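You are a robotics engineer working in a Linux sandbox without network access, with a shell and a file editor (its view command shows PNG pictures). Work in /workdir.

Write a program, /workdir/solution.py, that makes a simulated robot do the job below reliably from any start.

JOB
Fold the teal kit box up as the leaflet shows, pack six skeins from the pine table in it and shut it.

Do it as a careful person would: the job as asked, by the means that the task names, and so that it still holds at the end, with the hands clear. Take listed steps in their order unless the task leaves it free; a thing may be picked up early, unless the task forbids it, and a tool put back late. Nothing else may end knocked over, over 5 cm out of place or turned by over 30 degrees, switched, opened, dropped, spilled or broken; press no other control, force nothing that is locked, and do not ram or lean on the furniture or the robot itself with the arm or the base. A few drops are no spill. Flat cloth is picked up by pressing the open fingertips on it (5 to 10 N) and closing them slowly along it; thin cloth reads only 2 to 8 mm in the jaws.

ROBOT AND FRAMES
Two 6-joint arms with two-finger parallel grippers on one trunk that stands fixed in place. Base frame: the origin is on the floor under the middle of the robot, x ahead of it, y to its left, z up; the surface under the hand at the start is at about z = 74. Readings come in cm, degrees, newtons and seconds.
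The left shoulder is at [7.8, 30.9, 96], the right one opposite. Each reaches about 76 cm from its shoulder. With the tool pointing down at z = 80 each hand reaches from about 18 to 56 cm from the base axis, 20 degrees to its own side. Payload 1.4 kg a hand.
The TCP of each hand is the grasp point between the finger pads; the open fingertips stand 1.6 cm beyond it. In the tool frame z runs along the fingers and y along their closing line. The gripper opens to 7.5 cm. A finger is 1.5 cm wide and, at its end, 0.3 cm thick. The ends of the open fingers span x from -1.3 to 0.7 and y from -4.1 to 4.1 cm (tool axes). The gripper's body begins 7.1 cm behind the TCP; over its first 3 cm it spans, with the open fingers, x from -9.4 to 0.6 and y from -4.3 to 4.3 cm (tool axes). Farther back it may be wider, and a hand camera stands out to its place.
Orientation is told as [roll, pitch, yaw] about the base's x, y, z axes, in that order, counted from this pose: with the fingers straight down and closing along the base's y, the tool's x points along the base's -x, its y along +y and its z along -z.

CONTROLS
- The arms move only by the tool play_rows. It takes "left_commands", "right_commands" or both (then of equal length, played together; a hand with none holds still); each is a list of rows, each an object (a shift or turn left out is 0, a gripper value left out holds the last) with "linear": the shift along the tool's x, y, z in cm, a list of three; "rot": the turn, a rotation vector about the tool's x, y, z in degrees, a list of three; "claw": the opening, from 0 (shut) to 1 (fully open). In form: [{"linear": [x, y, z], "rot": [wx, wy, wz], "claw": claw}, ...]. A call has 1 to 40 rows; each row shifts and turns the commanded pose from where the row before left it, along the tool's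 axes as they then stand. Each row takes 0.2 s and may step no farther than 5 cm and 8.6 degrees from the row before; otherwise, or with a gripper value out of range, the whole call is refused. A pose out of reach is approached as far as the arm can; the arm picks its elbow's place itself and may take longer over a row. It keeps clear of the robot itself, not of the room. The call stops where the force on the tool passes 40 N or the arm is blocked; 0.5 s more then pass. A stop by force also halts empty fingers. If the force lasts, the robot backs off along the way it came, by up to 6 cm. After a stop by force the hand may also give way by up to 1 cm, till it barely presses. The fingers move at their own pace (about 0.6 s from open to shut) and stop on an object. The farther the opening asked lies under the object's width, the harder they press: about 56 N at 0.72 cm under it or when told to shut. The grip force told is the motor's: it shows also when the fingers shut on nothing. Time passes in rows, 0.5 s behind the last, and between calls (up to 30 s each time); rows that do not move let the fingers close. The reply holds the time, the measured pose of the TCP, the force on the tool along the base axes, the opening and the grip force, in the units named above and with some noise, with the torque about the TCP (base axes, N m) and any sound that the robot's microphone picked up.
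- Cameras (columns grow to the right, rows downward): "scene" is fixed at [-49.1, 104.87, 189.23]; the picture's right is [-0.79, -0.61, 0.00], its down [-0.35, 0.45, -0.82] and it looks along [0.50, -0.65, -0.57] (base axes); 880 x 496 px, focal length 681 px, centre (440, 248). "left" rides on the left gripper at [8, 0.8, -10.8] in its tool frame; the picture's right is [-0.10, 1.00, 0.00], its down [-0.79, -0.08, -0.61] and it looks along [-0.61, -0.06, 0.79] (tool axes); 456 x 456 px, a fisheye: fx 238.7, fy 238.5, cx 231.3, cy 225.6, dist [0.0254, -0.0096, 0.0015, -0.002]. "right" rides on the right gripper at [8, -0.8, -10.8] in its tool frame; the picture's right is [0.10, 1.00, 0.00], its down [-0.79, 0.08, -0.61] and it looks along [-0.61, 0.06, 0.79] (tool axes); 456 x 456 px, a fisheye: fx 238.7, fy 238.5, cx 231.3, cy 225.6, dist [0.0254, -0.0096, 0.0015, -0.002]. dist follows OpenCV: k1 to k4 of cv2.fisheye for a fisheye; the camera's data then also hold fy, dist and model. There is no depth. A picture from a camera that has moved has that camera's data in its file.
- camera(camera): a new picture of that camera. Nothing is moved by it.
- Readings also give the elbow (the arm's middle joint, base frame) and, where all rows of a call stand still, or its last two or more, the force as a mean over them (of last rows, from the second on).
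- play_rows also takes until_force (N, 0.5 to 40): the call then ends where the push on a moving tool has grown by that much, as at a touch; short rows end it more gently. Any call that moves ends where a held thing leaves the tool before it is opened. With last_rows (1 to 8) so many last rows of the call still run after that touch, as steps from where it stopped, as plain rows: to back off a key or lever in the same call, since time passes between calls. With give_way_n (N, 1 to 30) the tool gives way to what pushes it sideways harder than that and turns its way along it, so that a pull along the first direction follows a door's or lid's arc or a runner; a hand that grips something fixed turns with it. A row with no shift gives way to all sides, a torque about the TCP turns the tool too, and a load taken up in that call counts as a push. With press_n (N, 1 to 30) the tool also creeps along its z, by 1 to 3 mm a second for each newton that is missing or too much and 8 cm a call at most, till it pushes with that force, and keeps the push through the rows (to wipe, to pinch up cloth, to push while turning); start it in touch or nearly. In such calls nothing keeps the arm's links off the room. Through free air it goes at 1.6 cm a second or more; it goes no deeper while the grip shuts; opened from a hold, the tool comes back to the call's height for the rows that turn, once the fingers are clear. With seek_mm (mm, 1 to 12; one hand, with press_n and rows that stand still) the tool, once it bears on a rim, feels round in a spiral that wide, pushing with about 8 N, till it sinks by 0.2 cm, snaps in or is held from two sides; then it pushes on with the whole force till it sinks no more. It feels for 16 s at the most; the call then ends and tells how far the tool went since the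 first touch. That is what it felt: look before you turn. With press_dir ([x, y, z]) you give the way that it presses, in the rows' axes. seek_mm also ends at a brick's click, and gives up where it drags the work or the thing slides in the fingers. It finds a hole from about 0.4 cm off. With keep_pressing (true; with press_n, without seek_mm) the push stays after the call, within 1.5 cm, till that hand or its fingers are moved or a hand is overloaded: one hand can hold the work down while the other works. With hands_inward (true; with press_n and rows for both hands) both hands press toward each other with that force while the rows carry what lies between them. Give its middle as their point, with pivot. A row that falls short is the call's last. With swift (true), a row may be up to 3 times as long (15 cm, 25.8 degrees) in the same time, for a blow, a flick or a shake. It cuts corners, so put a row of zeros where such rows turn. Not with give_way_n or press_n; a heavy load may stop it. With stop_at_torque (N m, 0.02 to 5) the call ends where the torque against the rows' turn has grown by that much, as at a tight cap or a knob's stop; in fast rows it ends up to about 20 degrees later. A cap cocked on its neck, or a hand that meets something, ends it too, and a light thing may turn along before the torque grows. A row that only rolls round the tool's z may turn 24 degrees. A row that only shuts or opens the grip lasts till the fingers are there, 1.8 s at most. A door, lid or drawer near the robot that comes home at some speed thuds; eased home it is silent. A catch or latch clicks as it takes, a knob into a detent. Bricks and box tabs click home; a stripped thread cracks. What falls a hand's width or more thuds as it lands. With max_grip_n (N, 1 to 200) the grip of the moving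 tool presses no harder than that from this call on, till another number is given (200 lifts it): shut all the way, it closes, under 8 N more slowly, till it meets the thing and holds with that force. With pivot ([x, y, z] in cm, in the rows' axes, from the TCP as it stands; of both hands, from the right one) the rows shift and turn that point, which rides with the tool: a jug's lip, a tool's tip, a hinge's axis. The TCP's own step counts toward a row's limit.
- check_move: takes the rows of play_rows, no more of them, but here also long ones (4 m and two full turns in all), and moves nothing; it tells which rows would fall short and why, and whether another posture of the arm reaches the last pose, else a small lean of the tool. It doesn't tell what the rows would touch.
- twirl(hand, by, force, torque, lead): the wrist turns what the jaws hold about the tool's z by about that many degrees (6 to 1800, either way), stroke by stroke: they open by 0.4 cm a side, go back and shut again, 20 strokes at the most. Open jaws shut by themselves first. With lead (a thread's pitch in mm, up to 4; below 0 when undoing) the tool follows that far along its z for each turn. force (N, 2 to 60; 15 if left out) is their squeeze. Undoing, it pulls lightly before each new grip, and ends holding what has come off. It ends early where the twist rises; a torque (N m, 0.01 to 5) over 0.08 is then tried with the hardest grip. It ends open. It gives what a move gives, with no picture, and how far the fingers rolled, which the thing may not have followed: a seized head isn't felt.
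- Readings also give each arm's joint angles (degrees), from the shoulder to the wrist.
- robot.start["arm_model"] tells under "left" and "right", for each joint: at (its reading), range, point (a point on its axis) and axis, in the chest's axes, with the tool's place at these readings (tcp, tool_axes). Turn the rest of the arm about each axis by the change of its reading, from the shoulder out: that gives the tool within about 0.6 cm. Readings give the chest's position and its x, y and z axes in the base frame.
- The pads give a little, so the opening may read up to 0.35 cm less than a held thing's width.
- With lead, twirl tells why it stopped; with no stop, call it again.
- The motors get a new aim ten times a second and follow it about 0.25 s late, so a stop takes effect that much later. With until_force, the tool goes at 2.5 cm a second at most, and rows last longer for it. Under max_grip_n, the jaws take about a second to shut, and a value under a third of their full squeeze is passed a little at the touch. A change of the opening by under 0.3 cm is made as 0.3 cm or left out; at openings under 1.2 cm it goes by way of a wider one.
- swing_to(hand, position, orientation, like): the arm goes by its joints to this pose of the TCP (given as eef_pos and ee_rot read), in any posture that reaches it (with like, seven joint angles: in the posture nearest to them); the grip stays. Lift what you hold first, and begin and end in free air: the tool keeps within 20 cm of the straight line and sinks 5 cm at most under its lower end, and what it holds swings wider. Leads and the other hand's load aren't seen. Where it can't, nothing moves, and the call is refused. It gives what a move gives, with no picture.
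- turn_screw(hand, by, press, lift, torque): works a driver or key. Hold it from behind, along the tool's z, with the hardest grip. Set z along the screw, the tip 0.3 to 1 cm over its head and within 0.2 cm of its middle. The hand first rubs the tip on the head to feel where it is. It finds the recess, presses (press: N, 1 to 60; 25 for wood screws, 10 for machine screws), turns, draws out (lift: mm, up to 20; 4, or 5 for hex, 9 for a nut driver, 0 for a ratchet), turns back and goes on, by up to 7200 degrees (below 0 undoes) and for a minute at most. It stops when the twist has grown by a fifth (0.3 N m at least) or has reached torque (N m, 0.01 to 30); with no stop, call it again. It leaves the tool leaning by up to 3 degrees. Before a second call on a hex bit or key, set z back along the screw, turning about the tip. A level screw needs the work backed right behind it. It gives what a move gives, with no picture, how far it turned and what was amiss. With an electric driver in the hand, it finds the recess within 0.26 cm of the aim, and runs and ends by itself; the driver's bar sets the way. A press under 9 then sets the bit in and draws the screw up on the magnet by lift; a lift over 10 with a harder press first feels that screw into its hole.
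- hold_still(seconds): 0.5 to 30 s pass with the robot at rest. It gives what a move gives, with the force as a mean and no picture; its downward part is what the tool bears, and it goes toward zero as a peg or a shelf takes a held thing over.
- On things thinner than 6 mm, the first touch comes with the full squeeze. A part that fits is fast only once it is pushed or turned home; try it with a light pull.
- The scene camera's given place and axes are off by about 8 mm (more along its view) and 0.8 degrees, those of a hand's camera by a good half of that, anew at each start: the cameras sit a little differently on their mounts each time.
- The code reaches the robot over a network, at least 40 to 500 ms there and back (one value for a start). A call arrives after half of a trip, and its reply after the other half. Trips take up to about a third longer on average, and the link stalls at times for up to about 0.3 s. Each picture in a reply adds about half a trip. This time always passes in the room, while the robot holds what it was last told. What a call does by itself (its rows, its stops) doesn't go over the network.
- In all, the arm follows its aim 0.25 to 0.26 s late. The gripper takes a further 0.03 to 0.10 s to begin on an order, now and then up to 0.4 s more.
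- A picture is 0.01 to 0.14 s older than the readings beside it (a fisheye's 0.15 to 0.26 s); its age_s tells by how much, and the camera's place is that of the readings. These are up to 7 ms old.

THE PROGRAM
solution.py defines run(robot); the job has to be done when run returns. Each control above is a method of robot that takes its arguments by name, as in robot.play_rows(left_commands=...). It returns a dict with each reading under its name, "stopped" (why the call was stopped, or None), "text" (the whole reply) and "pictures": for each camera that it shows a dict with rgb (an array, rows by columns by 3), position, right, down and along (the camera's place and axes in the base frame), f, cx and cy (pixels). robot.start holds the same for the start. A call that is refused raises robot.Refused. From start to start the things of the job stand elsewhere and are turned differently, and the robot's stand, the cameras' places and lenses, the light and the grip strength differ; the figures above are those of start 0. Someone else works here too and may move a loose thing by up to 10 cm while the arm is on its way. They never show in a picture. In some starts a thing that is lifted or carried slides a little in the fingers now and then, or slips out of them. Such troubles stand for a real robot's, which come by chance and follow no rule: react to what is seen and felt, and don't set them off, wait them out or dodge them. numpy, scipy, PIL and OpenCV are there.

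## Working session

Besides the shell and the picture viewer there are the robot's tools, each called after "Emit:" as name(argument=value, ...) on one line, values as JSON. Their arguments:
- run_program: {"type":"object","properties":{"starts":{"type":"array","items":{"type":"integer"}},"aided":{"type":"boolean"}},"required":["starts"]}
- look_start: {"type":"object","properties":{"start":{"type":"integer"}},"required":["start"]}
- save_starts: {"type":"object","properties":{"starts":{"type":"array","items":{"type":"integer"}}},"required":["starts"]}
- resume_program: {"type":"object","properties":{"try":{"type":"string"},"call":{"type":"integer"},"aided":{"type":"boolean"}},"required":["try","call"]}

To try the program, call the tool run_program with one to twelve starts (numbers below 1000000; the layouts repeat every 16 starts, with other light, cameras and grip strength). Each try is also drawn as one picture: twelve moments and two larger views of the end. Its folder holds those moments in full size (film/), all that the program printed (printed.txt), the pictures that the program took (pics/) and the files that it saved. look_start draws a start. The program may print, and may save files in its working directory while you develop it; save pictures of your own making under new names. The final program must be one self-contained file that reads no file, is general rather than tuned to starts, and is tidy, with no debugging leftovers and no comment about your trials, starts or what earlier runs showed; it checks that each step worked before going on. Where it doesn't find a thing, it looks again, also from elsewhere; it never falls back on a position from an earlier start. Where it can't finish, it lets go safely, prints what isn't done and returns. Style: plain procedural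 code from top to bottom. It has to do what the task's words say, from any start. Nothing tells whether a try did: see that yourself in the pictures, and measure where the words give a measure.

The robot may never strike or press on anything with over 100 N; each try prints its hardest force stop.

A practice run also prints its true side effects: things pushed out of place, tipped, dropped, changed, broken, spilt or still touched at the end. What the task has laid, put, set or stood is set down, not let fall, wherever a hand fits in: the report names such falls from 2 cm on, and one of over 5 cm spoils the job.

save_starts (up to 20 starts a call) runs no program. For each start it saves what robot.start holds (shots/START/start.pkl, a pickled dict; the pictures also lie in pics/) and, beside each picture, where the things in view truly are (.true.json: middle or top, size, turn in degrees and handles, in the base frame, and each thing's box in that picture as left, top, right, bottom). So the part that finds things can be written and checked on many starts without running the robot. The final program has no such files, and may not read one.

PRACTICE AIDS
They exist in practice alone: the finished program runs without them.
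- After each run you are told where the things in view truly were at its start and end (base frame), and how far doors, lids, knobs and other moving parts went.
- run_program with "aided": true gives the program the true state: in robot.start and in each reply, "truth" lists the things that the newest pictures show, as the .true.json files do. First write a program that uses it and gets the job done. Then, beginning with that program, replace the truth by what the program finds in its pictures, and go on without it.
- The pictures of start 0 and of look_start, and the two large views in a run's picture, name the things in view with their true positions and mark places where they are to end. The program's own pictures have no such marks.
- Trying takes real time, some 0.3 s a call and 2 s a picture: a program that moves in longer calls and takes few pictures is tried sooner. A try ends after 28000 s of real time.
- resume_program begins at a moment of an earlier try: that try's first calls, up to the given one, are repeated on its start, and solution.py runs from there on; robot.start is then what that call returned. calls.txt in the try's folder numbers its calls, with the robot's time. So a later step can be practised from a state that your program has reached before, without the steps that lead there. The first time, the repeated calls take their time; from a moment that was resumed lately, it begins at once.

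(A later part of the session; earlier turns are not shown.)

```bash
cd /workdir; cat src/h_front.py src/i_back.py
```

```text
# ------------------------------------------------------------------ the front wall

def tip_box(s, end, top, goal):
    """Take the box by a side wall and tip it over its front (-1) or back (1) crease, so that the table folds that wall."""
    grasp, tilt = ([1.5, 9.8, 1.9], 11) if end < 0 else ([2.5, 9.75, 2.2], -38)

    def at_wall(above, gap, tipped=0.):
        axes = blend(S.box, goal, min(1, tipped / 40)) @ hinge(Y * end * tipped, X * end * 6.9)
        return waypoint(s, stance(tilt=tilt), grasp + Z * above, gap, 0, rot(-Y * end * tipped) @ -Z * min(tipped / 3, 5.5), axes)

    travel(s, at_wall(8, 4))
    confirm_place(s)
    go(s, at_wall(0, 4))
    go(s, at_wall(0, .6), speed=5)
    grip(s)
    route = [at_wall(0, 0, tipped) for tipped in np.linspace(0, top, 9)]
    go(s, *route, speed=8)
    wait(5)
    go(s, *route[::-1], speed=8)
    grip(s, 4)
    let_go(s)


def near_hand():
    return 1 if S.place[1, 3] > 0 else -1


def start_front():
    s = near_hand()
    work('the front wall could not be started', lambda: tip_box(s, -1, 45, frame(p=1.5 * X) @ S.place), lambda: folded(s, 'front', 21, 14))


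def at_front(s, x, z, gap, finger, push=(0, 0), tilt=-10):
    """A waypoint with the jaws across the front wall; finger 1 is the inner one."""
    return waypoint(s, stance(0, 0, -90, tilt), [x, 5.5, z], gap, finger, (push[0], 0, push[1]))


def lift_front(s):
    """Raise the front wall, with the rim and the inner wall still in line with it, by the edge of the inner wall."""
    def at_edge(angle, *push):
        z = 9.85 * sind(angle) - 1.7
        return at_front(s, -6.9 - 9.85 * cosd(angle), z, 3, -1, push, np.interp(z, [2, 6], [0, -10]))

    now = S.angles['front']
    travel(s, at_front(s, -17.4, 9, 3, -1))
    confirm_place(s)
    go(s, at_front(s, -17.4, 9.85 * sind(now) - 1.7, 3, -1, tilt=0))
    go(s, at_edge(now, 0, 0), at_edge(now + 2, 3, 2), speed=5)
    go(s, *[at_edge(angle, 3, np.interp(angle, [35, 80], [3, 0])) for angle in np.linspace(now + 8, 92, 9)], speed=8)
    wait(4)
    go(s, at_edge(70, 0, 0), at_front(s, -14.3, 7, 3, -1), at_front(s, -14.3, 10, 3, -1))


def roll_front(s):
    """Push the front wall upright and roll the inner wall over it with one finger, while the other comes to lie before it."""
    def rolling(angle, onward, inward, gap):
        push = onward * cosd(angle) - inward * sind(angle), -onward * sind(angle) - inward * cosd(angle)
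        return at_front(s, -6.9 + 4.4 * sind(angle) - .3 * cosd(angle), 4.83 + 4.4 * cosd(angle) + .1 * sind(angle), gap, 1, push)

    travel(s, at_front(s, -14.3, 10, 0, 1))
    go(s, at_front(s, -14.3, 6.4, 0, 1))
    go(s, at_front(s, -12.6, 7, 0, 1), at_front(s, -10.2, 8.6, 0, 1, (1.5, 0)), rolling(0, 2.5, 0, 0), speed=8)
    for step in ((20, 5.5, 1.5, 0), (45, 5.5, 1.5, 2.2), (70, 5.5, .5, 4.8), (90, 5.5, 0, 5.1)):
        go(s, rolling(*step), speed=6)


def catch_front(s):
    """With the inner wall already rolled over, push the front wall upright and bring the other finger over the inner wall."""
    travel(s, at_front(s, -11.5, 10, OPEN, -1))
    go(s, at_front(s, -11.5, 3.2, OPEN, -1))
    go(s, *[at_front(s, -7.1 - 4.1 * cosd(angle), 4.1 * sind(angle), OPEN, -1, (3, 0)) for angle in (50, 70, 90)], speed=6)
    go(s, at_front(s, -7.2, 4.3, OPEN, -1, (2, 0)), at_front(s, -7.2, 4.3, 4.7, -1, (2, 0)), speed=4)


def press_tabs(s):
    """Squeeze the two walls together, ease the tabs over the floor to their slots and press them in; tells whether they clicked."""
    def at_wall(above, up=0., gap=0.):
        return at_front(s, -6.55, low + above, gap, 0, (0, up))

    clicks, down = S.clicks, 5
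    go(s, at_front(s, -7.25, 1.2, 2.9, -1, (0, -down)), speed=6)
    while fingertip(s)[2] > 1.35 and down < 18:     # held higher up, the tabs jam on the floor
        down += 2.5
        go(s, at_front(s, -7.25, 1.2, 2.9, -1, (0, -down)), speed=6)
    low = fingertip(s)[2]
    go(s, at_front(s, -7.1, low, 1.2, -1), speed=3)
    grip(s)
    wait(2)
    go(s, at_wall(.7, 4), speed=3)
    wait(1)
    go(s, at_wall(.2, -4), at_wall(0, -17), speed=3)
    grip(s, 0, 15)
    go(s, at_wall(-.2, -17), speed=3)
    wait(1)
    go(s, at_wall(0), at_front(s, -7.25, low, 2.9, -1), speed=3)
    return S.clicks > clicks


def lock_front():
    def fold():
        hold_floor(-s, 5.5, 3, 24, (-110, 32, 75))
        if S.angles['front'] < 40:
            lift_front(s)
        if S.angles.get('inner', 0) < 25:
            roll_front(s)
        else:
            catch_front(s)
        for x, z, gap, down in ((-7.3, 3.4, 4.6, 6), (-7.3, 2.5, 4.2, 7), (-7.25, 1.7, 3.6, 6)):
            go(s, at_front(s, x, z, gap, -1, (0, -down)), speed=6)
        for _ in range(3):
            if press_tabs(s):
                break
        let_go(s)
        let_go(-s)

    def check():
        states = [dict(front=front, rim=rim, inner=inner) for front, rim, inner in ((89.5, 80, 99), (52, 55, 55), (52, 55, 5), (35, 0, 0))]
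        inspect(-s, ['front'], states)
        home(-s)
        return S.angles['front'] > 82 and S.angles['inner'] > 90

    s = -near_hand()
    work('the inner wall is not locked', fold, check, 4)
    S.angles['front'] = 89.5


# ------------------------------------------------------------------ the back ears and the back wall

def place_at(x):
    """A place this far from the robot, as near its middle as the things beside the flat lid allow."""
    def drawback(y):
        around = on_map(S.room, apply(on_table(x, y), EDGES.point[EDGES.point[:, 0] > 7])).min()
        return 3 * max(0, 2.5 - around) + .1 * abs(y)

    return on_table(x, min(np.arange(-5, 7.1, .5), key=drawback))


def at_front_wall(s, above, gap, down=0., box=None):
    """The waypoint with the jaws across the locked front wall near its end, or this far above."""
    return waypoint(s, stance(-90, 37), [-6.35, 7, 3 + above], gap, 0, -down * Z, box)


def take_front(s):
    travel(s, at_front_wall(s, 7, 4))
    confirm_place(s)
    go(s, at_front_wall(s, 0, 4))
    go(s, at_front_wall(s, 0, 1.2), speed=5)
    grip(s, 0, 25)
    if not .5 < opening(s) < 1.5:
        raise Mishap('the front wall is not in the jaws')


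def hold_front(s):
    take_front(s)
    go(s, at_front_wall(s, 0, 0, 4))


def release_front(s):
    go(s, at_front_wall(s, 0, 0), at_front_wall(s, 0, 3.5), at_front_wall(s, 7, 3.5))
    home(s)


def pull_box(goal):
    """Slide the box to its goal by the front wall: along x first, which takes the lid away from what stands behind."""
    def slide():
        take_front(s)
        corner = on_table(min(goal[0, 3], S.box[0, 3]), S.box[1, 3] if goal[0, 3] < S.box[0, 3] else goal[1, 3])
        go(s, at_front_wall(s, 0, 0, 0, corner), at_front_wall(s, 0, 0, 0, goal), speed=5)
        S.box = goal
        release_front(s)

    s = 1 if S.box[1, 3] + goal[1, 3] < 0 else -1
    bring(s, slide, goal)


def bend_back_ear(s):
    now = S.angles['back ear', s]
    hold_front(-s)
    travel(s, at_ear(s, 1, now, 4.5, 9))
    go(s, at_ear(s, 1, now, 4.5))
    twist_ear(s, 1, now)
    release_front(-s)


def fold_back_ears():
    S.angles.update({(name, s): 90 for s in HAND for name in ('side', 'front ear')})
    S.place = place_at(36.5)
    for s in HAND:
        pull_box(S.place)
        fold_ear(s, 'back ear', bend_back_ear)


def start_back():
    def tip():
        pull_box(S.place)
        tip_box(s, 1, 62, frame(p=-5.5 * X) @ S.place)

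    s = near_hand()
    work('the back wall could not be started', tip, lambda: folded(s, 'back', 24, 15))


# ------------------------------------------------------------------ the wings and the flap

def on_panel(s, name, angles, point, way, gap=0.):
    """The waypoint with the jaws across a panel at a point of the flat blank, the fingers lying along the heading `way` in it."""
    F, along = panel_frames(angles)[INDEX[name]], np.array([cosd(way), sind(way), 0])
    return waypoint(s, F[:3, :3] @ np.array([np.cross(along, Z), -Z, along]).T, apply(F, [*point, CARD / 2]), gap)


def twist_wing(s):
    """Raise the back wall and the lid with a finger behind the wing, then pinch the wing and turn it in."""
    def behind(x, z, push=(0, 0)):
        return waypoint(s, stance(-90, 45), [x, 11.8, z], OPEN, 1, (push[0], 0, push[1]))

    def raising(angle, onward, up):
        return behind(6.9 + 16.2 * cosd(angle), 16.2 * sind(angle) - 2.2, (-onward, up))

    def pinching(back, wing, gap=0., point=(20.7, 12.2)):
        return on_panel(s, ('wing', 1), {'back': back, ('wing', 1): wing}, point, -130, gap)

    now = S.angles['back']
    x = 8.2 + 16.4 * cosd(now)
    travel(s, behind(x, 17))
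    go(s, behind(x, 16.2 * sind(now) - 2.2))
    go(s, raising(now, 0, 0), raising(now + 2, 2, 1.5), speed=5)
    go(s, *[raising(angle, 2, np.interp(angle, [35, 75], [2, 0])) for angle in np.linspace(now + 8, 92, 9)], speed=8)
    wait(5)
    go(s, pinching(90, 0, .8), speed=5)
    grip(s)
    if opening(s) < .08:
        raise Mishap('the wing is not in the jaws')
    go(s, *[pinching(np.interp(wing, [0, 50, 90, 120], [90, 75, 75, 85]), wing) for wing in np.linspace(0, 110, 9)], speed=8)
    wait(5)
    go(s, *[pinching(back, wing) for back, wing in ((78, 95), (72, 80), (68, 63), (55, 63))], speed=8)
    go(s, pinching(55, 63, 2.5), pinching(55, 63, 2.5, (23.5, 16)), speed=8)
    let_go(s, 21)


def nip_wing(s):
    """Raise the lid by its flap with one finger, and squeeze the wing against the lid with the other."""
    def hook(x, y, z, slant, gap=OPEN, lean=0, inward=0):
        """x and y give the straight edge of the finger that is behind the lid."""
        return waypoint(s, stance(0, lean, 90 - slant), [x + .7 * sind(slant), y + .7 * cosd(slant), z], gap, -1, -inward * Y)

    def nip(inside, width, slant, inward=0):
        """The other finger's edge is `inside` the wing's crease, and `width` before the lid."""
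        gap = (width + .25) / cosd(slant)
        return hook(7, 9.3 - inside - gap * sind(slant), 13.8, slant, gap, 0, inward)

    x, z = 8.4 + 21.3 * cosd(S.angles['back']), 21.3 * sind(S.angles['back'])
    travel(s, hook(x - 8, 8, z + 7, 55, lean=15))
    go(s, hook(x, 7, z + 2, 55, lean=15), hook(x + .7, 7, z - 2.2, 55, lean=15))
    go(s, hook(17, 7, 14.5, 55, lean=8), hook(12, 7, 14.5, 55), hook(7, 7.4, 13.8, 58), speed=10)
    go(s, nip(-2.6, 2.4, 58), speed=5)
    for step in ((0, 2.4, 50, 1), (2, 2.4, 40, 2), (4, 2.4, 28, 2), (4.8, 2.3, 18, 2)):
        go(s, nip(*step), speed=5)
    go(s, nip(4.8, 1.4, 8, 1), speed=3)
    wait(5)
    go(s, nip(4, 4.5, 12), nip(1.5, 5.5, 35), hook(7, 7, 13.8, 50), speed=8)
    go(s, hook(12, 7, 14.5, 50), hook(17, 7, 15.5, 50, lean=8), hook(x - 2, 7, z + 3, 50, lean=15), hook(x - 8, 8, z + 7, 50, lean=15), speed=10)
    home(s)


def with_front_held(s, action):
    pull_box(S.place)
    hold_front(-s)
    action(s)
    release_front(-s)


def fold_wing(s):
    work(f'the {HAND[s]} wing could not be started', lambda: with_front_held(s, twist_wing), lambda: folded(s, ('wing', s), 61, 48, 'back'))
    work(f'the {HAND[s]} wing is not folded in', lambda: with_front_held(s, nip_wing), lambda: folded(s, ('wing', s), 92, 87, 'back'))


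def fold_left_wing():
    S.place = place_at(32)
    fold_wing(1)


def fold_right_wing():
    fold_wing(-1)


def twist_flap(s):
    """Raise the lid by its flap, pinch the flap and turn it in. It is left springy, for it holds the lid by pressing on the wall."""
    def behind(x, z, lean):
        return waypoint(s, rot(-Y * lean) @ stance(-90, 15), [x, 5.5, z], 5, 1)

    def pinching(back, flap, gap=0., x=26.):
        return on_panel(s, 'flap', {'back': back, 'flap': flap}, (x, 5.5), -165, gap)

    x, z = 8.4 + 21.3 * cosd(S.angles['back']), 21.3 * sind(S.angles['back'])
    travel(s, behind(x - 6, z + 7, 15))
    go(s, behind(x, z + 2, 15), behind(x + .5, z - 2.2, 15))
    go(s, behind(17, 16, 8), behind(12, 18, 0), behind(7.2, 19.1, 0), speed=10)
    go(s, pinching(90, 0, .8), speed=5)
    grip(s)
    if opening(s) < .08:
        raise Mishap('the flap is not in the jaws')
    go(s, *[pinching(np.interp(flap, [0, 40, 95], [90, 65, 38]), flap) for flap in np.linspace(0, 95, 10)], speed=8)
    wait(5)
    go(s, *[pinching(44, flap) for flap in np.linspace(95, 55, 5)], speed=8)
    go(s, pinching(44, 55, 3), pinching(44, 55, 3, 32), speed=8)
    home(s)


def fold_flap():
    s = near_hand()
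    work('the flap is not folded', lambda: with_front_held(s, twist_flap), lambda: folded(s, 'flap', 54, 44, 'back'))
```

```bash
cd /workdir; cat src/j_pack.py src/k_shut.py src/z_run.py src/dev.py; cat dev/L.sh exp.sh
```

```text
# ------------------------------------------------------------------ packing

SLOTS = np.array([(x, y, CARD) for x in (2.8, -2.3) for y in (5.7, -5.7, 0)])


def free_spot(slot, others):
    """The best spot near a slot for a skein and the fingers beside it, and how far it is clear of the other skeins."""
    spots = np.array([slot + (x, y, 0) for x in np.linspace(-.8, .8, 9) for y in np.linspace(-1, 1, 11) if abs(slot[1] + y) < 5.8])
    clear = np.full(len(spots), .3)
    for p in others:
        for side, least in ((0, 2 * SKEIN_RADIUS), (2.6, 2.6), (-2.6, 2.6)):
            clear = np.minimum(clear, np.linalg.norm((spots + side * Y - p)[:, :2], axis=1) - least)
    best = np.argmax(clear - .2 * np.linalg.norm(spots - slot, axis=1))
    return spots[best], clear[best]


def next_move(inside):
    """Which skein in the box has to be laid anew, or None if one is to be fetched, and the spot where it goes; None if all lie well."""
    slots = linear_sum_assignment(np.linalg.norm(np.reshape(inside, (-1, 1, 3)) - SLOTS, axis=2) ** 2)[1]
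    if any(p[2] > 1.2 for p in inside):
        k = np.argmax([p[2] for p in inside])
    elif len(inside) >= 6:
        return None
    else:
        spot, clear = free_spot(SLOTS[min(set(range(6)) - set(slots))], inside)
        if clear > -.15:
            return None, spot
        k = np.argmax([np.linalg.norm(p - SLOTS[slot]) * (np.linalg.norm(p - spot) < 6) for p, slot in zip(inside, slots)])
    return k, free_spot(SLOTS[slots[k]], inside[:k] + inside[k + 1:])[0]


def lay_in(s, spot, lean):
    """Carry the held skein over the side wall and set it down on the box's floor, leaning as nearly as may be as it was taken."""
    def at(x, y, height):
        return waypoint(s, stance(0, lean), [x + .35, y, CARD + 1.3 + height])

    x, y = spot[0], s * spot[1]
    lean = np.clip(lean, 12 if x > 0 else 0, min(22, 2.5 * (S.box[0, 3] + x - 27)))
    if fingertip(s)[1] > 15.5:
        go(s, at(x, 15.5, 5.3), carrying=True)
    else:
        rise(s, 6.9)
    go(s, at(x, y, 5.3), carrying=True)
    go(s, at(x, y, 3), speed=8, carrying=True)
    settle(s)
    go(s, at(x, y, -.1), speed=5, carrying=True)
    release_skein(s, opening(s) + 1)


def pack():
    S.place, s = place_at(34.5), 1
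    for _ in range(16):
        try:
            pull_box(S.place)
            inside = packed_skeins(s)
            plan = next_move(inside)
            if plan is None:
                return
            k, spot = plan
            if k is None:
                S.skeins = find_skeins(6 - len(inside))
                if not S.skeins:
                    raise GiveUp(f'only {len(inside)} skeins were found')
                place = max(S.skeins, key=lambda p: p[0] + 40 * ((p[1] - S.box[1, 3]) * spot[1] > 0))
                s = 1 if place[1] > S.box[1, 3] else -1
                lean = take_skein(s, place)
            else:
                s = 1 if inside[k][1] > 0 else -1
                lean = grasp_skein(s, apply(S.box, inside[k]), apply(S.box, np.delete(inside, k, 0)))
            lay_in(s, spot, lean)
            rise(s, 14)
        except Mishap:
            back_off()
    raise GiveUp('six skeins could not be laid in the box')


# ------------------------------------------------------------------ shutting the lid

def back_at(slope):
    """The back wall's angle when the lid is pushed to this slope: a lid that has never been bent first stands the wall up."""
    return min(89, slope - 5 if S.angles.get('lid', 0) < 20 else slope / 2 - 1)


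def at_corner(s, slope, flap, behind, radius, onward=0., down=1., gap=None, tilt=None):
    """The waypoint with one fingertip on the lid, `behind` the flap's crease, and the other on the flap, `radius` beyond it.

    slope is the lid's angle from where it lay flat; the fingers press with `onward` toward its own crease and `down` on its face.
    """
    frames = panel_frames({'back': back_at(slope), 'lid': slope - back_at(slope), 'flap': flap})
    far, near = apply(frames[INDEX['lid']], [24.4 - behind, 1.5, -.15]), apply(frames[INDEX['flap']], [24.4 + radius, 1.5, -.05])
    tilt = np.degrees(np.arctan2(far[2] - near[2], far[0] - near[0])) if tilt is None else tilt
    push = frames[INDEX['lid'], :3, :3] @ [-onward, 0, down]
    return waypoint(s, rot(-Y * tilt) @ stance(-90, 25), far, np.linalg.norm(far - near) if gap is None else gap, 1, push)


def behind_box(s, slope, off=0., onward=0., y=-1.2, z=3.2):
    """The waypoint with shut fingertips on the back wall, or this far off it."""
    return waypoint(s, stance(-115, 54, 51), [7.35 + 3.2 / np.tan(np.radians(back_at(slope))) + off, y, z], 0, 0, -onward * X)


def over_lid(s, x, z, lean, down=0.):
    return waypoint(s, rot(-Y * lean) @ stance(-90, 25), [x, 1.5, z], OPEN, 1, -down * Z)


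def press_lid(s):
    """Press the lid down level with one fingertip, and give its creases time to set."""
    for down in range(2, 11, 2):
        go(s, over_lid(s, -1.4, 5.1, -10, down), speed=3)
        if fingertip(s)[2] < 5.25:
            break
    wait(7)
    go(s, over_lid(s, -1.4, 6, -10), speed=3)


def close_lid(s):
    """One hand bends the flap in while it lowers the lid. The other holds the box, first by its front and then from behind."""
    pull_box(S.place)
    hold_front(-s)
    x, _, z = apply(panel_frames(S.angles)[INDEX['lid']], [24.4, 0, 0]) + 1.4 * X
    now, flap = S.angles['back'] + S.angles.get('lid', 0), S.angles['flap'] + 3
    if now < 70:
        travel(s, over_lid(s, x - 3, z + 9, 15))
        go(s, over_lid(s, x, z + 5, 15), over_lid(s, x + .3, z - 1.8, 10))
        go(s, *[at_corner(s, slope, flap, behind, 2.4, 0, 1, OPEN, tilt)
                for slope, behind, tilt in ((now + 6, 2.2, 8), (70, 1.8, 0), (90, 1.4, -10))], speed=10)
    else:
        travel(s, over_lid(s, x, z + 6, -12))
        go(s, over_lid(s, x, z - 1, -15), speed=8)
    go(s, at_corner(s, 115, flap, .9, 2.4, 0, 1, OPEN, -22), speed=10)
    go(s, at_corner(s, 115, flap, .9, 2.4, 0, 1, 3.1, -22), speed=5)
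    go(s, *([at_corner(s, 115, 85, 2, 2.4, 3), at_corner(s, 115, 96, 2.8, 2.4, 4.3)] if now < 70 else [at_corner(s, 118, 75, 1.6, 2.4, 1.5)]), speed=4)

    go(-s, at_front_wall(-s, 0, 0), at_front_wall(-s, 0, 2), at_front_wall(-s, 0, 2), at_front_wall(-s, 2.5, 2), speed=8)
    go(-s, waypoint(-s, stance(-90, 45), [-4, 15, 8], 2), behind_box(-s, 118, 2, 0, 13, 7), behind_box(-s, 118, 1.6, 0, -.5), speed=12)
    go(-s, behind_box(-s, 118, 0, 1), speed=4)
    for slope, *corner in ((130, 102, 3.2, 3, 4, 1.5), (145, 108, 4, 3.3, 6, 2), (152, 108, 4.3, 3.3, 7, 2.5), (158, 108, 4.5, 3.3, 7, 3),
                           (165, 108, 4.5, 3.3, 7, 4), (168, 100, 4.5, 3.1, 5, 5)):
        move({s: [at_corner(s, slope, *corner)], -s: [behind_box(-s, slope, 0, corner[3] - 1.5)]}, speed=5)
    move({s: [at_corner(s, 171, 85, 4.5, 2, 1, 7)], -s: [behind_box(-s, 171, 0, 1)]}, speed=4)
    move({s: [at_corner(s, 174, 90, 4.5, 1, 0, 6, 5.5, -14)], -s: [behind_box(-s, 180)]}, speed=4)     # draws the near fingertip out
    press_lid(s)
    go(-s, behind_box(-s, 180, 2, 0, -.5), behind_box(-s, 180, 2, 0, 12, 8))
    home(-s)
    let_go(s, 19)


def shut():
    def close():
        if S.angles['back'] + S.angles.get('lid', 0) < 150:
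            return close_lid(1)
        travel(1, over_lid(1, -1.4, 13, -10))
        press_lid(1)
        let_go(1, 19)

    def check():
        wait(10)
        inspect(1, ['back', 'lid'], [dict(back=88, lid=91, flap=88), dict(back=51, lid=50, flap=58), {}])
        home(1)
        return S.angles['back'] > 76 and S.angles['back'] + S.angles['lid'] > 174

    work('the lid is not shut', close, check, 5)


# ------------------------------------------------------------------ the job

def begin(robot):
    S.robot, S.reply, S.clicks = robot, robot.start, 0
    S.arm = {s: arm_model(robot.start, s) for s in HAND}
    S.straight = {s: chain(s, np.array([0, 0, 90, 0, 90, 0])) for s in HAND}
    S.hand = {s: SimpleNamespace(offset=np.zeros(6), shift=np.zeros(3), mount=np.eye(4), way=np.zeros(6), goal=SimpleNamespace(gap=OPEN))
              for s in HAND}
    S.lens = {s: inv(read_pose(robot.start, s)) @ make_view(robot.start['pictures'][HAND[s]]).pose for s in HAND}
    S.box, S.angles = MIDDLE, {}
    for s in HAND:
        start_afresh(s)


def get_ready():
    for s in HAND:
        home(s)
    calibrate()
    S.place = working_place()
    make_room(S.place)


def fold_sides():
    s = first_side()
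    fold_side(s)
    shift_box(s, S.place)
    fold_side(-s)


def fold_front_ears():
    for s in HAND:
        fold_ear(s, 'front ear', bend_front_ear)


STEPS = [(get_ready, 'making room'), (fold_sides, 'the sides'), (fold_front_ears, 'the front ears'),
         (start_front, 'the front wall'), (lock_front, 'the inner wall'), (fold_back_ears, 'the back ears'),
         (start_back, 'the back wall'), (fold_left_wing, 'the left wing'), (fold_right_wing, 'the right wing'), (fold_flap, 'the flap'),
         (pack, 'packing'), (shut, 'shutting the lid')]


def run(robot):
    begin(robot)
    for k, (step, _) in enumerate(STEPS):
        try:
            step()
        except (GiveUp, Mishap, robot.Refused) as reason:
            print(f'Stopped: {reason}. Not done: ' + ', '.join(name for _, name in STEPS[k:]) + '.')
            back_off()
            return


# ================================================================== DEV ONLY
import pickle, sys, glob, traceback
DEV = SimpleNamespace(calls=0, shots=[], ang={}, box=None, skeins=[], quiet=0, seen={}, n=0, track=[])
NAMES = {'front wall': 'front', 'wall top': 'rim', 'inner wall': 'inner', 'back wall': 'back', 'lid': 'lid', 'lid flap': 'flap'}
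for _s in HAND:
    NAMES.update({HAND[_s] + ' side': ('side', _s), HAND[_s] + ' front ear': ('front ear', _s), HAND[_s] + ' back ear': ('back ear', _s), HAND[_s] + ' lid wing': ('wing', _s)})
def short(n): return n if isinstance(n, str) else {'side': 's', 'front ear': 'fe', 'back ear': 'be', 'wing': 'w'}[n[0]] + 'RL'[n[1] > 0]
def fmt(v, d=1): return ','.join(f'{x:.{d}f}' for x in np.ravel(v))
def log(*a):
    with open('log.txt', 'a') as f: print(*a, file=f)
def truth(r):
    DEV.seen = {}
    for t in r.get('truth', []):
        if t['name'] == 'teal kit box': DEV.box = t['centre'] + [t['yaw'] + 90, t['tilt']]
        elif t['name'][13:] in NAMES: DEV.seen[NAMES[t['name'][13:]]] = t['now']
    sk = [t['centre'] + [t['tilt']] for t in r.get('truth', []) if t['name'] == 'skein']
    DEV.skeins = sk
    for t in r.get('truth', []):
        for n, d in (('lid', 11.1), ('lid flap', 19.4)):
            if t['name'] == 'teal kit box ' + n and 'back' not in DEV.seen and DEV.box and DEV.box[4] < 3:
                p = apply(inv(on_table(DEV.box[0], DEV.box[1], DEV.box[3])), t['centre'])
                c = apply(panel_frames({**DEV.ang, **DEV.seen, 'back': 0})[INDEX[NAMES[n]]], [6.9 + d, 0, .125])
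                DEV.seen['back'] = np.degrees(np.angle(complex(p[0] - 6.9, p[2] - .125) / complex(c[0] - 6.9, c[2] - .125)))
    DEV.changed = {n: a for n, a in DEV.seen.items() if abs(a - DEV.ang.get(n, 0)) > .7}
    DEV.ang.update(DEV.changed)
def felt(s):
    h = S.hand[s]; q = joints_for(s, read_pose(S.reply, s)); give = joints_for(s, h.sent) - q - SAG
    T, pts, axs = chain(s, q); J = np.cross(axs, apply(T @ TIP, Y * h.goal.side) - pts) / 100
    return S.box[:3, :3].T @ np.linalg.lstsq(np.degrees(J / STIFF[:, None]) / DRAG[:, None], give / DRAG - np.clip(h.way, -1, 1) * .7, rcond=None)[0] * [1, s, 1]
def where():
    st = [f for f in traceback.extract_stack()[:-1] if f.name not in ('call', 'play', 'move', 'go', 'w_call', 'w_play', 'picture', 'w_picture', '<lambda>', 'w_look', 'where', '<listcomp>', '<dictcomp>')]
    return '<'.join(f'{f.name}:{f.lineno}' if i < 1 or st[-1].name in ('travel', 'rise', 'wait', 'grip', 'settle') else f.name for i, f in enumerate(st[::-1][:2]))
def state(hands):
    out = []
    for s in hands:
        h = S.hand[s]; e = S.box[:3, :3].T @ (true_pose(s) @ TIP - h.goal.pose)[:3, 3] * [1, s, 1]
        out.append(f'{"RL"[s > 0]} {fmt(fingertip(s), 2)} e{fmt(e)} F{fmt(felt(s), 0)} o{opening(s):.1f}')
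    return ' '.join(out)
def tstate():
    b = DEV.box and fmt(DEV.box)
    out = ('' if b == getattr(DEV, 'lastbox', 0) else f'box {b} ') + ' '.join(f'{short(n)}={a:.0f}' for n, a in DEV.changed.items())
    DEV.lastbox = b
    return out
_call = call
def w_call(control, **a):
    r = _call(control, **a); DEV.calls += 1; truth(r)
    extra = [l for l in r['text'].split('\n') if l and not l.startswith(('time', 'left_', 'right_', 'chest', 'left joints', 'right joints', 'stops so'))]
    if control == 'swing_to': pass
    elif control != 'camera':
        hands = [s for s in HAND if HAND[s] + '_commands' in a] or [s for s in HAND if S.hand[s].goal.pose[2, 3] < 89] or HAND
        log(DEV.calls, where(), state(hands), '|', tstate())
        for s in hands: h = S.hand[s]; DEV.track.append(dict(s=s, at=where(), want=h.joints.copy(), got=true_joints(s), read=joints_for(s, read_pose(r, s)), sent=joints_for(s, h.sent), way=h.way.copy(), push=h.goal.push, stop=r['stopped']))
    elif DEV.changed: log(DEV.calls, 'camera |', tstate())
    if extra: log('   TEXT', extra)
    return r
call = w_call
def photo(s):
    r = S.robot.camera(camera=HAND[s]); DEV.calls += 1; truth(r); DEV.pic = r['pictures'][HAND[s]]
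    if DEV.changed: log(DEV.calls, 'camera |', tstate())
    return DEV.pic
_picture = picture
def w_picture(s):
    view, camera = _picture(s)
    DEV.shots.append(dict(s=s, call=DEV.calls, at=where(), pic=DEV.pic, camera=camera, box=S.box, angles=dict(S.angles), tbox=DEV.box, ang={**DEV.ang, **DEV.seen}, skeins=DEV.skeins))
    return view, camera
picture = w_picture
_look = look
def w_look(s, free=(), *a):
    ok = _look(s, free, *a); DEV.shots[-1].update(after=S.box, angles_after=dict(S.angles), free=free)
    log(f'   LOOK#{len(DEV.shots) - 1}', 'RL'[s > 0], where(), ok, fmt([*S.box[:2, 3], heading_of(S.box)]), 'true', DEV.box and fmt(DEV.box),
        *[f'{short(n)}={S.angles.get(n, 0):.1f}({DEV.seen.get(n, DEV.ang.get(n, 0)):.1f}{"" if n in DEV.seen else "?"})' for n in free], f'fit {DEV.fit.matched}/{DEV.fit.share:.2f}/{DEV.fit.astray:.2f}/{DEV.fit.spread[:2].max():.2f}')
    return ok
look = w_look
_fit_card = fit_card
def fit_card(*a, **k):
    DEV.fit = _fit_card(*a, **k); return DEV.fit
_back_off = back_off
def back_off():
    log('   BACKOFF', repr(sys.exc_info()[1])); _back_off()
_find_skeins = find_skeins
def find_skeins(n):
    f = _find_skeins(n); log('   SKEINS', *[fmt(p[:2]) for p in f]); return f
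_packed = packed_skeins
def packed_skeins(s):
    f = _packed(s); log('   INSIDE', *[fmt(p) for p in f], 'true', *[fmt(np.r_[apply(inv(on_table(DEV.box[0], DEV.box[1], DEV.box[3])), p[:3]) - Z * 1.35, p[3]]) for p in DEV.skeins if DEV.box and in_box(apply(inv(S.box), p[:3]))]); return f
_best = best_grasp
def best_grasp(s, place, others):
    g = _best(s, place, others); log('   GRASP', fmt(place), fmt(g)); return g
_fit_hands = fit_hands
def fit_hands(sights, touches):
    before = [fmt((frame(p=S.hand[s].shift) @ chain(s, q + S.hand[s].offset)[0] @ TIP)[2, 3] - TABLE, 2) for s in HAND for q in touches[s]]
    w = _fit_hands(sights, touches); log('   CAL', [len(v) for v in sights.values()], before, f'{w:.2f}', fmt([*S.box[:2, 3], heading_of(S.box)]), *[fmt(np.r_[h.offset, h.shift]) for h in S.hand.values()]); return w
_joints_at = joints_at
def joints_at(s, pose):
    q = _joints_at(s, pose); D = inv(frame(p=S.hand[s].shift) @ chain(s, q)[0] @ TIP) @ pose
    if sys._getframe(1).f_code.co_name == 'command_for' and (np.linalg.norm(D[:3, 3]) > .2 or np.linalg.norm(rotvec(D[:3, :3])) > 3) and DEV.n != DEV.calls:
        DEV.n = DEV.calls; log('   LIMIT', 'RL'[s > 0], fmt(q - S.hand[s].offset, 0), fmt([np.linalg.norm(D[:3, 3]), np.linalg.norm(rotvec(D[:3, :3]))]))
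    return q
def plain(v):
    return v
def mark(tag):
    log('MARK', tag, 'call', DEV.calls, 'time', S.reply['time'], '|', ' '.join(f'{short(n)}={a:.0f}' for n, a in DEV.ang.items() if abs(a) > .7))
    pickle.dump((tag, {k: v for k, v in vars(S).items() if k != 'robot'} | {'reply': {k: v for k, v in S.reply.items() if k != 'pictures'}},
                 {k: v for k, v in vars(DEV).items() if k not in ('shots', 'fit', 'pic', 'track')}), open(f'state_{tag}.pkl', 'wb'))
def run(robot):
    steps = [f for f, _ in STEPS]; names = [f.__name__ for f in steps]; first = 0
    if robot.start['time'] > 0:
        r = robot.start
        for f in sorted(glob.glob('/workdir/runs/*/state_*.pkl'))[::-1]:
            try: d = pickle.load(open(f, 'rb'))
            except Exception: continue
            if isinstance(d, tuple) and abs(d[1]['reply']['time'] - r['time']) < 1.5 and all(np.allclose(d[1]['reply'][h + '_eef_pos'], r[h + '_eef_pos'], atol=.05) for h in HAND.values()):
                vars(S).update(d[1]); vars(DEV).update(d[2]); S.robot = robot; log('resumed', f); first = names.index(d[0].replace('failed_', '')) + ('failed' not in d[0])
                if 'failed' in d[0]:
                    S.angles.update(DEV.ang); S.box = on_table(DEV.box[0], DEV.box[1], DEV.box[3])
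                    for s in HAND: rise(s, 22); home(s)
                break
        else: return log('NO STATE')
    else:
        begin(robot); truth(robot.start)
    try:
        for f in steps[first:names.index(UNTIL) + 1 if UNTIL else None]:
            f(); mark(f.__name__)
        log('FINISHED')
    except (GiveUp, Mishap, robot.Refused) as e:
        log('GAVE UP', repr(e)); print('GAVE UP', repr(e)); mark('failed_' + f.__name__)
    finally:
        pickle.dump(DEV.shots, open('shots.pkl', 'wb')); pickle.dump(DEV.track, open('track.pkl', 'wb'))
#!/bin/bash
# L.sh RUNDIR [from-regex] : compact log (drops travel/home lines without changes)
cat /workdir/runs/$1*/log.txt | sed -n "/${2:-.}/,\$p" | grep -vE '^[0-9]+ (travel|rise|wait)[^|]*\| *$' | sed -E 's/ e-?[0-9.]+,-?[0-9.]+,-?[0-9.]+//g; s/<(work|check|fold|slide|with_front_held)//' | cut -c1-${3:-170}
#!/bin/bash
# exp.sh FILE : dev build with FILE appended (its run() overrides)
cd /workdir; ./mk.sh dev >/dev/null; cat $1 >> solution.py; python3 -m py_compile solution.py && wc -l solution.py
```

```bash
cd /workdir; dev/L.sh 073_start14 'MARK pack' 190 | head -120
```

```text
MARK pack call 831 time 1463.0 | sR=89 feR=89 beR=89 sL=88 beL=89 feL=90 back=43 front=90 inner=102 rim=78 wL=94 wR=91 flap=54
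   LOOK#119 R confirm_place:988<take_front True 34.5,0.0,0.8 true 34.6,0.0,74.1,1.0,0.0 fit 67/0.62/0.02/0.12
834 take_front:1289<hold_front R -6.29,6.94,3.26 F1,-2,-3 o4.0 | box 34.6,0.1,74.1,1.0,0.0 
835 take_front:1290<hold_front R -6.51,7.12,2.89 F0,-1,-1 o1.2 | 
836 grip:595<take_front:1291 R -6.51,7.11,2.87 F-0,-0,-0 o0.9 | box 34.6,0.0,74.1,1.0,0.0 inner=103
837 hold_front:1298<close_lid R -6.55,7.19,2.82 F0,-1,-6 o0.9 | box 34.6,0.0,74.2,1.0,0.0 
838 travel:576<close_lid:1577 L 17.81,1.42,21.35 F-0,0,0 o7.3 | box 34.6,0.0,74.1,1.0,0.0 
839 close_lid:1578<close L 21.18,1.45,10.59 F0,-0,-0 o7.3 | 
840 close_lid:1579<close L 7.10,1.38,16.26 F-1,1,2 o7.3 | box 34.6,0.0,74.2,1.0,0.0 lid=5 back=87
841 close_lid:1584<close L 2.55,1.46,15.81 F-2,0,1 o7.3 | box 34.6,0.1,74.2,1.0,1.0 lid=21 back=91
842 close_lid:1585<close L 1.82,1.40,16.03 F-0,0,-0 o3.1 | box 34.6,0.1,74.1,1.0,0.0 lid=24
843 close_lid:1586<close L 2.63,1.47,14.21 F1,0,-4 o3.8 | flap=87 lid=26 back=90
844 close_lid:1588<close R -6.39,6.97,5.69 F0,-1,-1 o2.0 | inner=101
845 close_lid:1589<close R 8.98,-0.58,3.26 F-0,1,1 o0.0 | flap=88 beR=90 beL=90
846 close_lid:1590<close R 7.37,-1.00,2.87 F-1,-0,0 o0.0 | 
847 close_lid:1593<close L 0.04,1.68,11.77 F2,1,-3 o4.4 R 7.13,-1.03,2.94 F-3,0,1 o0.0 | box 34.4,0.2,74.1,1.0,0.0 flap=89 lid=47
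848 close_lid:1593<close L -1.35,2.59,8.82 F4,1,-0 o4.7 R 6.66,-1.09,3.02 F-4,1,1 o0.0 | box 34.0,0.7,74.1,-3.0,0.0 flap=94 lid=65
849 close_lid:1593<close L -1.48,2.62,8.04 F6,-0,-4 o4.7 R 6.66,-1.13,3.03 F-5,1,1 o0.0 | box 34.0,0.7,74.1,-4.0,0.0 back=88 lid=72
850 close_lid:1593<close L -1.51,3.19,6.90 F5,-1,-3 o5.1 R 6.56,-1.08,3.06 F-5,1,1 o0.0 | box 33.7,1.0,74.1,-6.0,0.0 back=86 flap=93 lid=82
851 close_lid:1593<close L -1.24,3.04,6.63 F4,-1,-3 o5.0 R 6.55,-1.07,3.06 F-5,1,1 o0.0 | box 33.8,1.0,74.1,-6.0,0.0 flap=110 rim=81 lid=86 inner=98
   TEXT ['heard: click, click']
852 close_lid:1593<close L -1.16,2.99,6.58 F4,-2,-6 o5.3 R 6.63,-1.00,3.02 F-3,1,1 o0.0 | 
853 close_lid:1594<close L -1.19,2.91,5.72 F-1,-2,-8 o5.3 R 6.90,-1.07,3.16 F-1,0,1 o0.0 | flap=106 lid=88
854 close_lid:1595<close L 1.19,2.38,7.56 F-3,-4,-10 o5.3 R 8.03,-1.19,2.98 F-2,1,1 o0.0 | box 34.3,0.9,76.6,-6.0,21.0 flap=106 lid=89
855 press_lid:1563<close_lid L 0.86,2.02,6.91 F-1,-4,-10 o7.5 | box 34.8,0.4,74.1,-2.0,0.0 back=86 flap=89 lid=77
856 press_lid:1563<close_lid L 0.85,2.04,6.90 F-1,-4,-11 o7.5 | 
857 press_lid:1563<close_lid L 0.82,2.07,6.85 F-1,-4,-13 o7.5 | 
858 press_lid:1563<close_lid L 0.81,2.08,6.81 F-1,-4,-14 o7.5 | 
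859 press_lid:1563<close_lid L 0.80,2.06,6.78 F-1,-4,-16 o7.5 | 
861 press_lid:1567<close_lid L -0.02,1.50,7.04 F-2,-1,-2 o7.5 | box 33.9,-0.1,74.1,-3.0,0.0 
862 close_lid:1597<close R 9.31,12.20,7.99 F-0,0,0 o0.0 | box 33.7,-0.2,74.1,-2.0,0.0 wL=92
865 rise:610<let_go:831 L -4.91,1.63,18.99 F-0,-0,2 o7.5 | box 33.4,-0.1,74.1,-2.0,0.0 flap=62 lid=52 wR=89 back=51
869 travel:576<inspect:769 L 0.02,8.03,22.72 F-0,-0,2 o7.5 | beL=88
   LOOK#120 L inspect:770 True 33.2,-0.0,-1.9 true 33.4,-0.1,74.1,-2.0,0.0 back=46.7(51.2) lid=56.2(51.9) fit 106/0.51/0.02/0.14
   LOOK#121 L confirm_place:988<take_front True 33.1,0.0,-1.8 true 33.4,-0.1,74.1,-2.0,0.0 fit 101/0.54/0.03/0.12
875 take_front:1289 L -6.46,7.08,2.91 F-0,-0,-1 o4.0 | 
876 take_front:1290 L -6.59,7.09,2.84 F-0,0,1 o1.2 | 
877 grip:595<take_front:1291 L -6.61,7.06,2.84 F-0,0,1 o0.9 | inner=99
878 slide:1311 L -5.55,7.05,2.89 F0,-0,0 o0.9 | box 34.8,0.1,74.2,1.0,0.0 
879 release_front:1302 L -6.25,6.93,10.27 F0,-0,-1 o3.5 | box 34.8,0.1,74.1,1.0,0.0 inner=98
   LOOK#122 L inspect:770 True 34.4,0.2,0.3 true 34.8,0.1,74.1,1.0,0.0 fit 136/0.60/0.01/0.13
886 travel:576<take_front:1287 R -6.31,7.07,9.91 F0,-1,-2 o4.0 | beR=88
   LOOK#123 R confirm_place:988<take_front False 34.4,0.2,0.3 true 34.8,0.1,74.1,1.0,0.0 fit 73/0.50/0.01/0.12
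888 take_front:1289<hold_front R -6.48,7.00,3.01 F-0,0,0 o4.0 | 
889 take_front:1290<hold_front R -6.49,7.07,2.91 F-0,-0,-0 o1.2 | box 34.7,0.0,74.1,0.0,0.0 
890 grip:595<take_front:1291 R -6.48,7.09,2.90 F-0,-0,-0 o0.9 | box 34.6,0.0,74.1,0.0,0.0 inner=100
891 hold_front:1298<close_lid R -6.61,7.06,2.79 F0,0,-3 o0.9 | 
893 close_lid:1583<close L 8.79,1.61,14.88 F-0,0,1 o7.5 | 
894 close_lid:1584<close L 4.20,1.65,14.50 F-0,-0,0 o7.5 | lid=56 back=61
895 close_lid:1585<close L 4.17,1.65,14.80 F-0,-0,-0 o4.7 | back=58
896 close_lid:1586<close L 3.91,1.65,13.82 F0,0,-1 o3.5 | flap=70 lid=64 back=57
897 close_lid:1588<close R -6.18,6.84,5.52 F-0,0,-0 o2.0 | rim=80 inner=99
898 close_lid:1589<close R 11.20,-0.57,3.32 F-0,-0,0 o0.0 | beR=89
899 close_lid:1590<close R 9.39,-0.90,2.81 F-1,-1,-0 o0.0 | box 34.4,0.1,74.1,0.0,0.0 flap=71
900 close_lid:1593<close L 3.46,1.68,12.35 F1,-1,-5 o4.2 R 8.56,-0.98,2.96 F-2,-1,-0 o0.0 | box 33.7,0.1,74.1,0.0,0.0 flap=108 back=59 beR=93
901 close_lid:1593<close L 2.97,1.55,10.70 F1,-0,-4 o4.6 R 6.96,-1.11,3.07 F-2,0,1 o0.0 | box 32.2,0.0,74.1,1.0,0.0 back=60 flap=116 lid=63 beR=96
902 close_lid:1593<close L 2.46,1.70,9.76 F1,-0,-4 o4.9 R 5.83,-1.13,3.11 F-2,0,1 o0.0 | box 31.0,0.0,74.1,2.0,0.0 back=59 flap=95 beR=89
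903 close_lid:1593<close L 2.28,1.97,9.16 F-1,0,-1 o4.9 R 5.34,-1.06,3.06 F-1,-0,1 o0.0 | box 30.5,0.1,74.1,1.0,0.0 flap=82 beR=90
904 close_lid:1593<close L 2.16,1.91,9.25 F1,-1,-6 o4.9 R 5.21,-1.07,3.09 F-1,0,1 o0.0 | back=60 flap=92 beR=94
905 close_lid:1593<close L 1.94,1.88,9.03 F2,-3,-10 o5.3 R 5.44,-1.04,3.06 F0,0,1 o0.0 | flap=91 beR=96
906 close_lid:1594<close L 2.47,1.80,8.71 F-1,-4,-15 o5.3 R 6.47,-1.31,3.04 F1,1,0 o0.0 | box 30.4,0.2,74.1,1.0,0.0 lid=66 back=52 flap=86 beR=87
907 close_lid:1595<close L 0.33,1.88,5.78 F-3,-1,-2 o5.3 R 6.87,-1.43,3.13 F0,2,1 o0.0 | box 23.2,1.7,74.2,-7.0,0.0 lid=90 flap=80 back=-0 beR=89
908 press_lid:1563<close_lid L -0.28,1.68,5.82 F-1,-1,-4 o7.5 | box 22.9,2.0,74.1,-9.0,0.0 lid=94 flap=78
909 press_lid:1563<close_lid L -0.33,1.72,5.77 F-1,-1,-5 o7.5 | 
910 press_lid:1563<close_lid L -0.35,1.75,5.74 F-1,-1,-7 o7.5 | 
911 press_lid:1563<close_lid L -0.41,1.80,5.69 F-1,-1,-8 o7.5 | lid=95
912 press_lid:1563<close_lid L -0.43,1.82,5.67 F-1,-1,-10 o7.5 | 
914 press_lid:1567<close_lid L -0.75,1.58,6.37 F-1,-1,-1 o7.5 | box 22.3,2.0,74.1,-9.0,0.0 lid=86 flap=78 back=7
915 close_lid:1597<close R 9.22,11.94,7.89 F-0,1,1 o0.0 | 
918 rise:610<let_go:831 L -4.91,1.60,18.99 F-0,-0,1 o7.5 | flap=64 lid=52 back=19
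   LOOK#124 L inspect:770 False 34.4,0.2,0.3 true 22.3,2.0,74.1,-9.0,0.0 back=46.7(19.1) lid=56.2(52.4) fit 27/0.41/0.06/0.26
   LOOK#125 L inspect:770 True 22.0,2.1,-9.0 true 22.3,2.0,74.1,-9.0,0.0 back=19.5(19.1) lid=51.9(52.4) fit 130/0.66/0.01/0.15
   TEXT ["right hand out of reach, approached as far as the arm can: row 8 (row 8: the arm would meet the robot's body; short by 2.3 cm and 5.0 degrees)"]
   BACKOFF Mishap('a hand fell short')
   TEXT ["right hand out of reach, approached as far as the arm can: row 1 (row 1: the arm would meet the robot's body; short by 0.6 cm and 1.0 degrees)"]
   BACKOFF Mishap('a hand fell short')
   TEXT ["right hand out of reach, approached as far as the arm can: row 1 (row 1: the arm would meet the robot's body; short by 0.6 cm and 1.0 degrees)"]
GAVE UP Mishap('a hand fell short')
MARK failed_shut call 932 time 1668.2 | sR=89 feR=89 beR=89 sL=88 beL=88 feL=90 back=19 front=90 inner=99 rim=80 wL=92 lid=52 wR=89 flap=64
```

```bash
cd /workdir; dev/L.sh 073_start14 'MARK start_front' 170 | sed '/MARK lock_front/q'
```

```text
MARK start_front call 251 time 432.8 | sR=89 feR=88 beR=-42 sL=90 beL=-43 feL=88 front=21
   LOOK#35 R confirm_place:988<hold_floor True 40.5,0.1,-1.4 true 40.6,0.0,74.2,-1.0,0.0 fit 155/0.84/0.00/0.11
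256 hold_floor:1038 R 5.55,2.87,1.30 F0,-0,-0 o0.0 | 
257 hold_floor:1039 R 5.36,3.02,0.10 F0,-0,-2 o0.0 | box 40.6,0.0,74.1,-1.0,0.0 
258 hold_floor:1040 R 5.25,3.20,-0.65 F2,-1,-23 o0.0 | 
   LOOK#36 L confirm_place:988<lift_front True 40.1,0.1,-1.2 true 40.6,0.0,74.1,-1.0,0.0 fit 109/0.81/0.01/0.11
261 lift_front:1190 L -17.46,5.43,2.25 F0,0,-0 o3.0 | front=15
262 lift_front:1191 L -16.50,5.63,2.75 F4,0,1 o3.0 | front=19
263 lift_front:1192 L -6.02,5.16,8.31 F2,1,1 o3.0 | inner=6 rim=8 feL=90 front=90
265 lift_front:1194 L -14.29,5.49,10.09 F0,-0,0 o3.0 | inner=1 rim=1 feL=89 front=50 feR=89
267 roll_front:1204 L -14.37,5.60,6.23 F-0,0,1 o0.0 | 
268 roll_front:1205 L -6.50,5.55,9.31 F1,-0,1 o0.0 | inner=4 rim=5 feL=90 front=90
269 roll_front:1207 L -4.88,5.56,8.84 F3,-0,-2 o0.0 | inner=13 rim=16
270 roll_front:1207 L -3.84,5.60,7.97 F2,0,-3 o2.2 | inner=14 rim=34
271 roll_front:1207 L -2.57,5.52,6.21 F0,0,-3 o4.8 | feL=91 inner=13 rim=62
272 roll_front:1207 L -2.41,5.51,4.40 F-1,0,-3 o5.1 | feL=90 inner=12 rim=86
273 fold:1252 L -7.18,5.54,3.08 F-1,0,-4 o4.5 | inner=16 rim=98
274 fold:1252 L -7.15,5.53,2.29 F-1,0,-5 o4.2 | inner=28
275 fold:1252 L -7.11,5.54,1.69 F-1,-0,-6 o3.6 | inner=40
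276 press_tabs:1224 L -7.21,5.50,1.17 F-0,0,-4 o2.7 | inner=55
277 press_tabs:1229 L -6.85,5.63,1.16 F-1,-0,1 o1.5 | box 40.6,0.0,74.2,-1.0,0.0 inner=96 front=89 rim=74
278 grip:595<press_tabs:1230 L -7.13,5.64,1.17 F-1,-0,1 o0.9 | box 40.7,0.0,74.1,-1.0,0.0 inner=112 front=90 rim=68
280 press_tabs:1232 L -6.50,5.68,1.30 F-2,0,9 o0.9 | box 40.7,0.0,74.2,-1.0,0.0 
281 wait:603<press_tabs:1233 L -6.51,5.67,1.30 F-1,0,9 o0.9 R 5.26,3.18,-0.63 F1,-1,-23 o0.0 | box 40.6,0.0,74.2,-1.0,0.0 
282 press_tabs:1234 L -6.66,5.63,1.09 F-0,-0,-17 o0.9 | box 40.6,0.0,74.1,-1.0,0.0 
283 grip:595<press_tabs:1235 L -6.67,5.64,1.08 F-0,-0,-17 o0.9 | rim=68
284 press_tabs:1236 L -6.67,5.65,1.07 F-0,-0,-18 o0.9 | 
286 press_tabs:1238 L -7.25,5.57,1.34 F-0,-0,1 o2.9 | inner=84 front=87 rim=69
287 press_tabs:1224 L -7.27,5.59,0.71 F-0,0,-3 o2.9 | inner=86 rim=72
288 press_tabs:1229 L -6.97,5.55,0.44 F-1,-0,2 o1.5 | front=89 inner=101
289 grip:595<press_tabs:1230 L -7.16,5.62,0.44 F-0,-0,1 o0.9 | box 40.7,0.0,74.1,-2.0,0.0 front=90 inner=111 rim=70
290 wait:603<press_tabs:1231 L -7.17,5.63,0.44 F-0,-0,1 o0.9 R 5.26,3.17,-0.64 F1,-1,-23 o0.0 | box 40.6,0.0,74.1,-2.0,0.0 
291 press_tabs:1232 L -6.61,5.64,0.64 F-1,0,9 o0.9 | box 40.6,0.0,74.2,-2.0,1.0 rim=69
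292 wait:603<press_tabs:1233 L -6.60,5.63,0.63 F-1,0,9 o0.9 R 5.25,3.17,-0.61 F2,-1,-23 o0.0 | inner=111
293 press_tabs:1234 L -6.74,5.62,0.32 F-1,0,-15 o0.9 | box 40.6,0.0,74.1,-2.0,0.0 
294 grip:595<press_tabs:1235 L -6.73,5.62,0.32 F-1,0,-15 o0.9 | 
295 press_tabs:1236 L -6.70,5.64,0.30 F-0,0,-16 o0.9 | 
297 press_tabs:1238 L -7.12,5.45,0.76 F-0,0,0 o2.9 | inner=106 rim=70
298 press_tabs:1224 L -7.45,5.79,0.69 F-0,-0,-1 o2.9 | 
299 press_tabs:1229 L -7.18,5.54,0.61 F-1,0,2 o1.4 | 
300 grip:595<press_tabs:1230 L -7.26,5.54,0.62 F-0,0,3 o0.8 | inner=110
302 press_tabs:1232 L -6.70,5.53,0.81 F-1,0,9 o0.8 | box 40.6,0.0,74.2,-1.0,0.0 
303 wait:603<press_tabs:1233 L -6.71,5.48,0.89 F-1,1,8 o0.8 R 5.19,3.16,-0.61 F2,-1,-23 o0.0 | box 40.6,0.0,74.2,-1.0,1.0 
304 press_tabs:1234 L -6.85,5.47,0.54 F-0,0,-16 o0.8 | box 40.5,0.0,74.1,-1.0,0.0 
305 grip:595<press_tabs:1235 L -6.81,5.50,0.53 F-0,0,-16 o0.9 | inner=109 rim=71
306 press_tabs:1236 L -6.75,5.54,0.53 F0,0,-17 o0.9 | 
307 wait:603<press_tabs:1237 L -6.78,5.52,0.52 F0,0,-17 o0.9 R 5.20,3.16,-0.65 F2,-1,-23 o0.0 | inner=108 rim=73
308 press_tabs:1238 L -7.24,5.54,0.74 F-0,0,0 o2.9 | inner=105 rim=74
310 travel:576<home:618 L -9.20,26.91,19.08 F0,-0,2 o7.5 | rim=75
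312 rise:610<let_go:831 R 5.44,3.00,10.03 F-0,-0,-0 o0.0 | box 40.5,0.0,74.2,-1.0,0.0 inner=104
   LOOK#37 R inspect:770 True 40.4,0.0,-1.5 true 40.5,0.0,74.2,-1.0,0.0 front=88.4(89.6) fit 170/0.84/0.01/0.13
MARK lock_front call 318 time 542.4 | sR=89 feR=89 beR=-42 sL=90 beL=-43 feL=90 front=90 inner=104 rim=75
```

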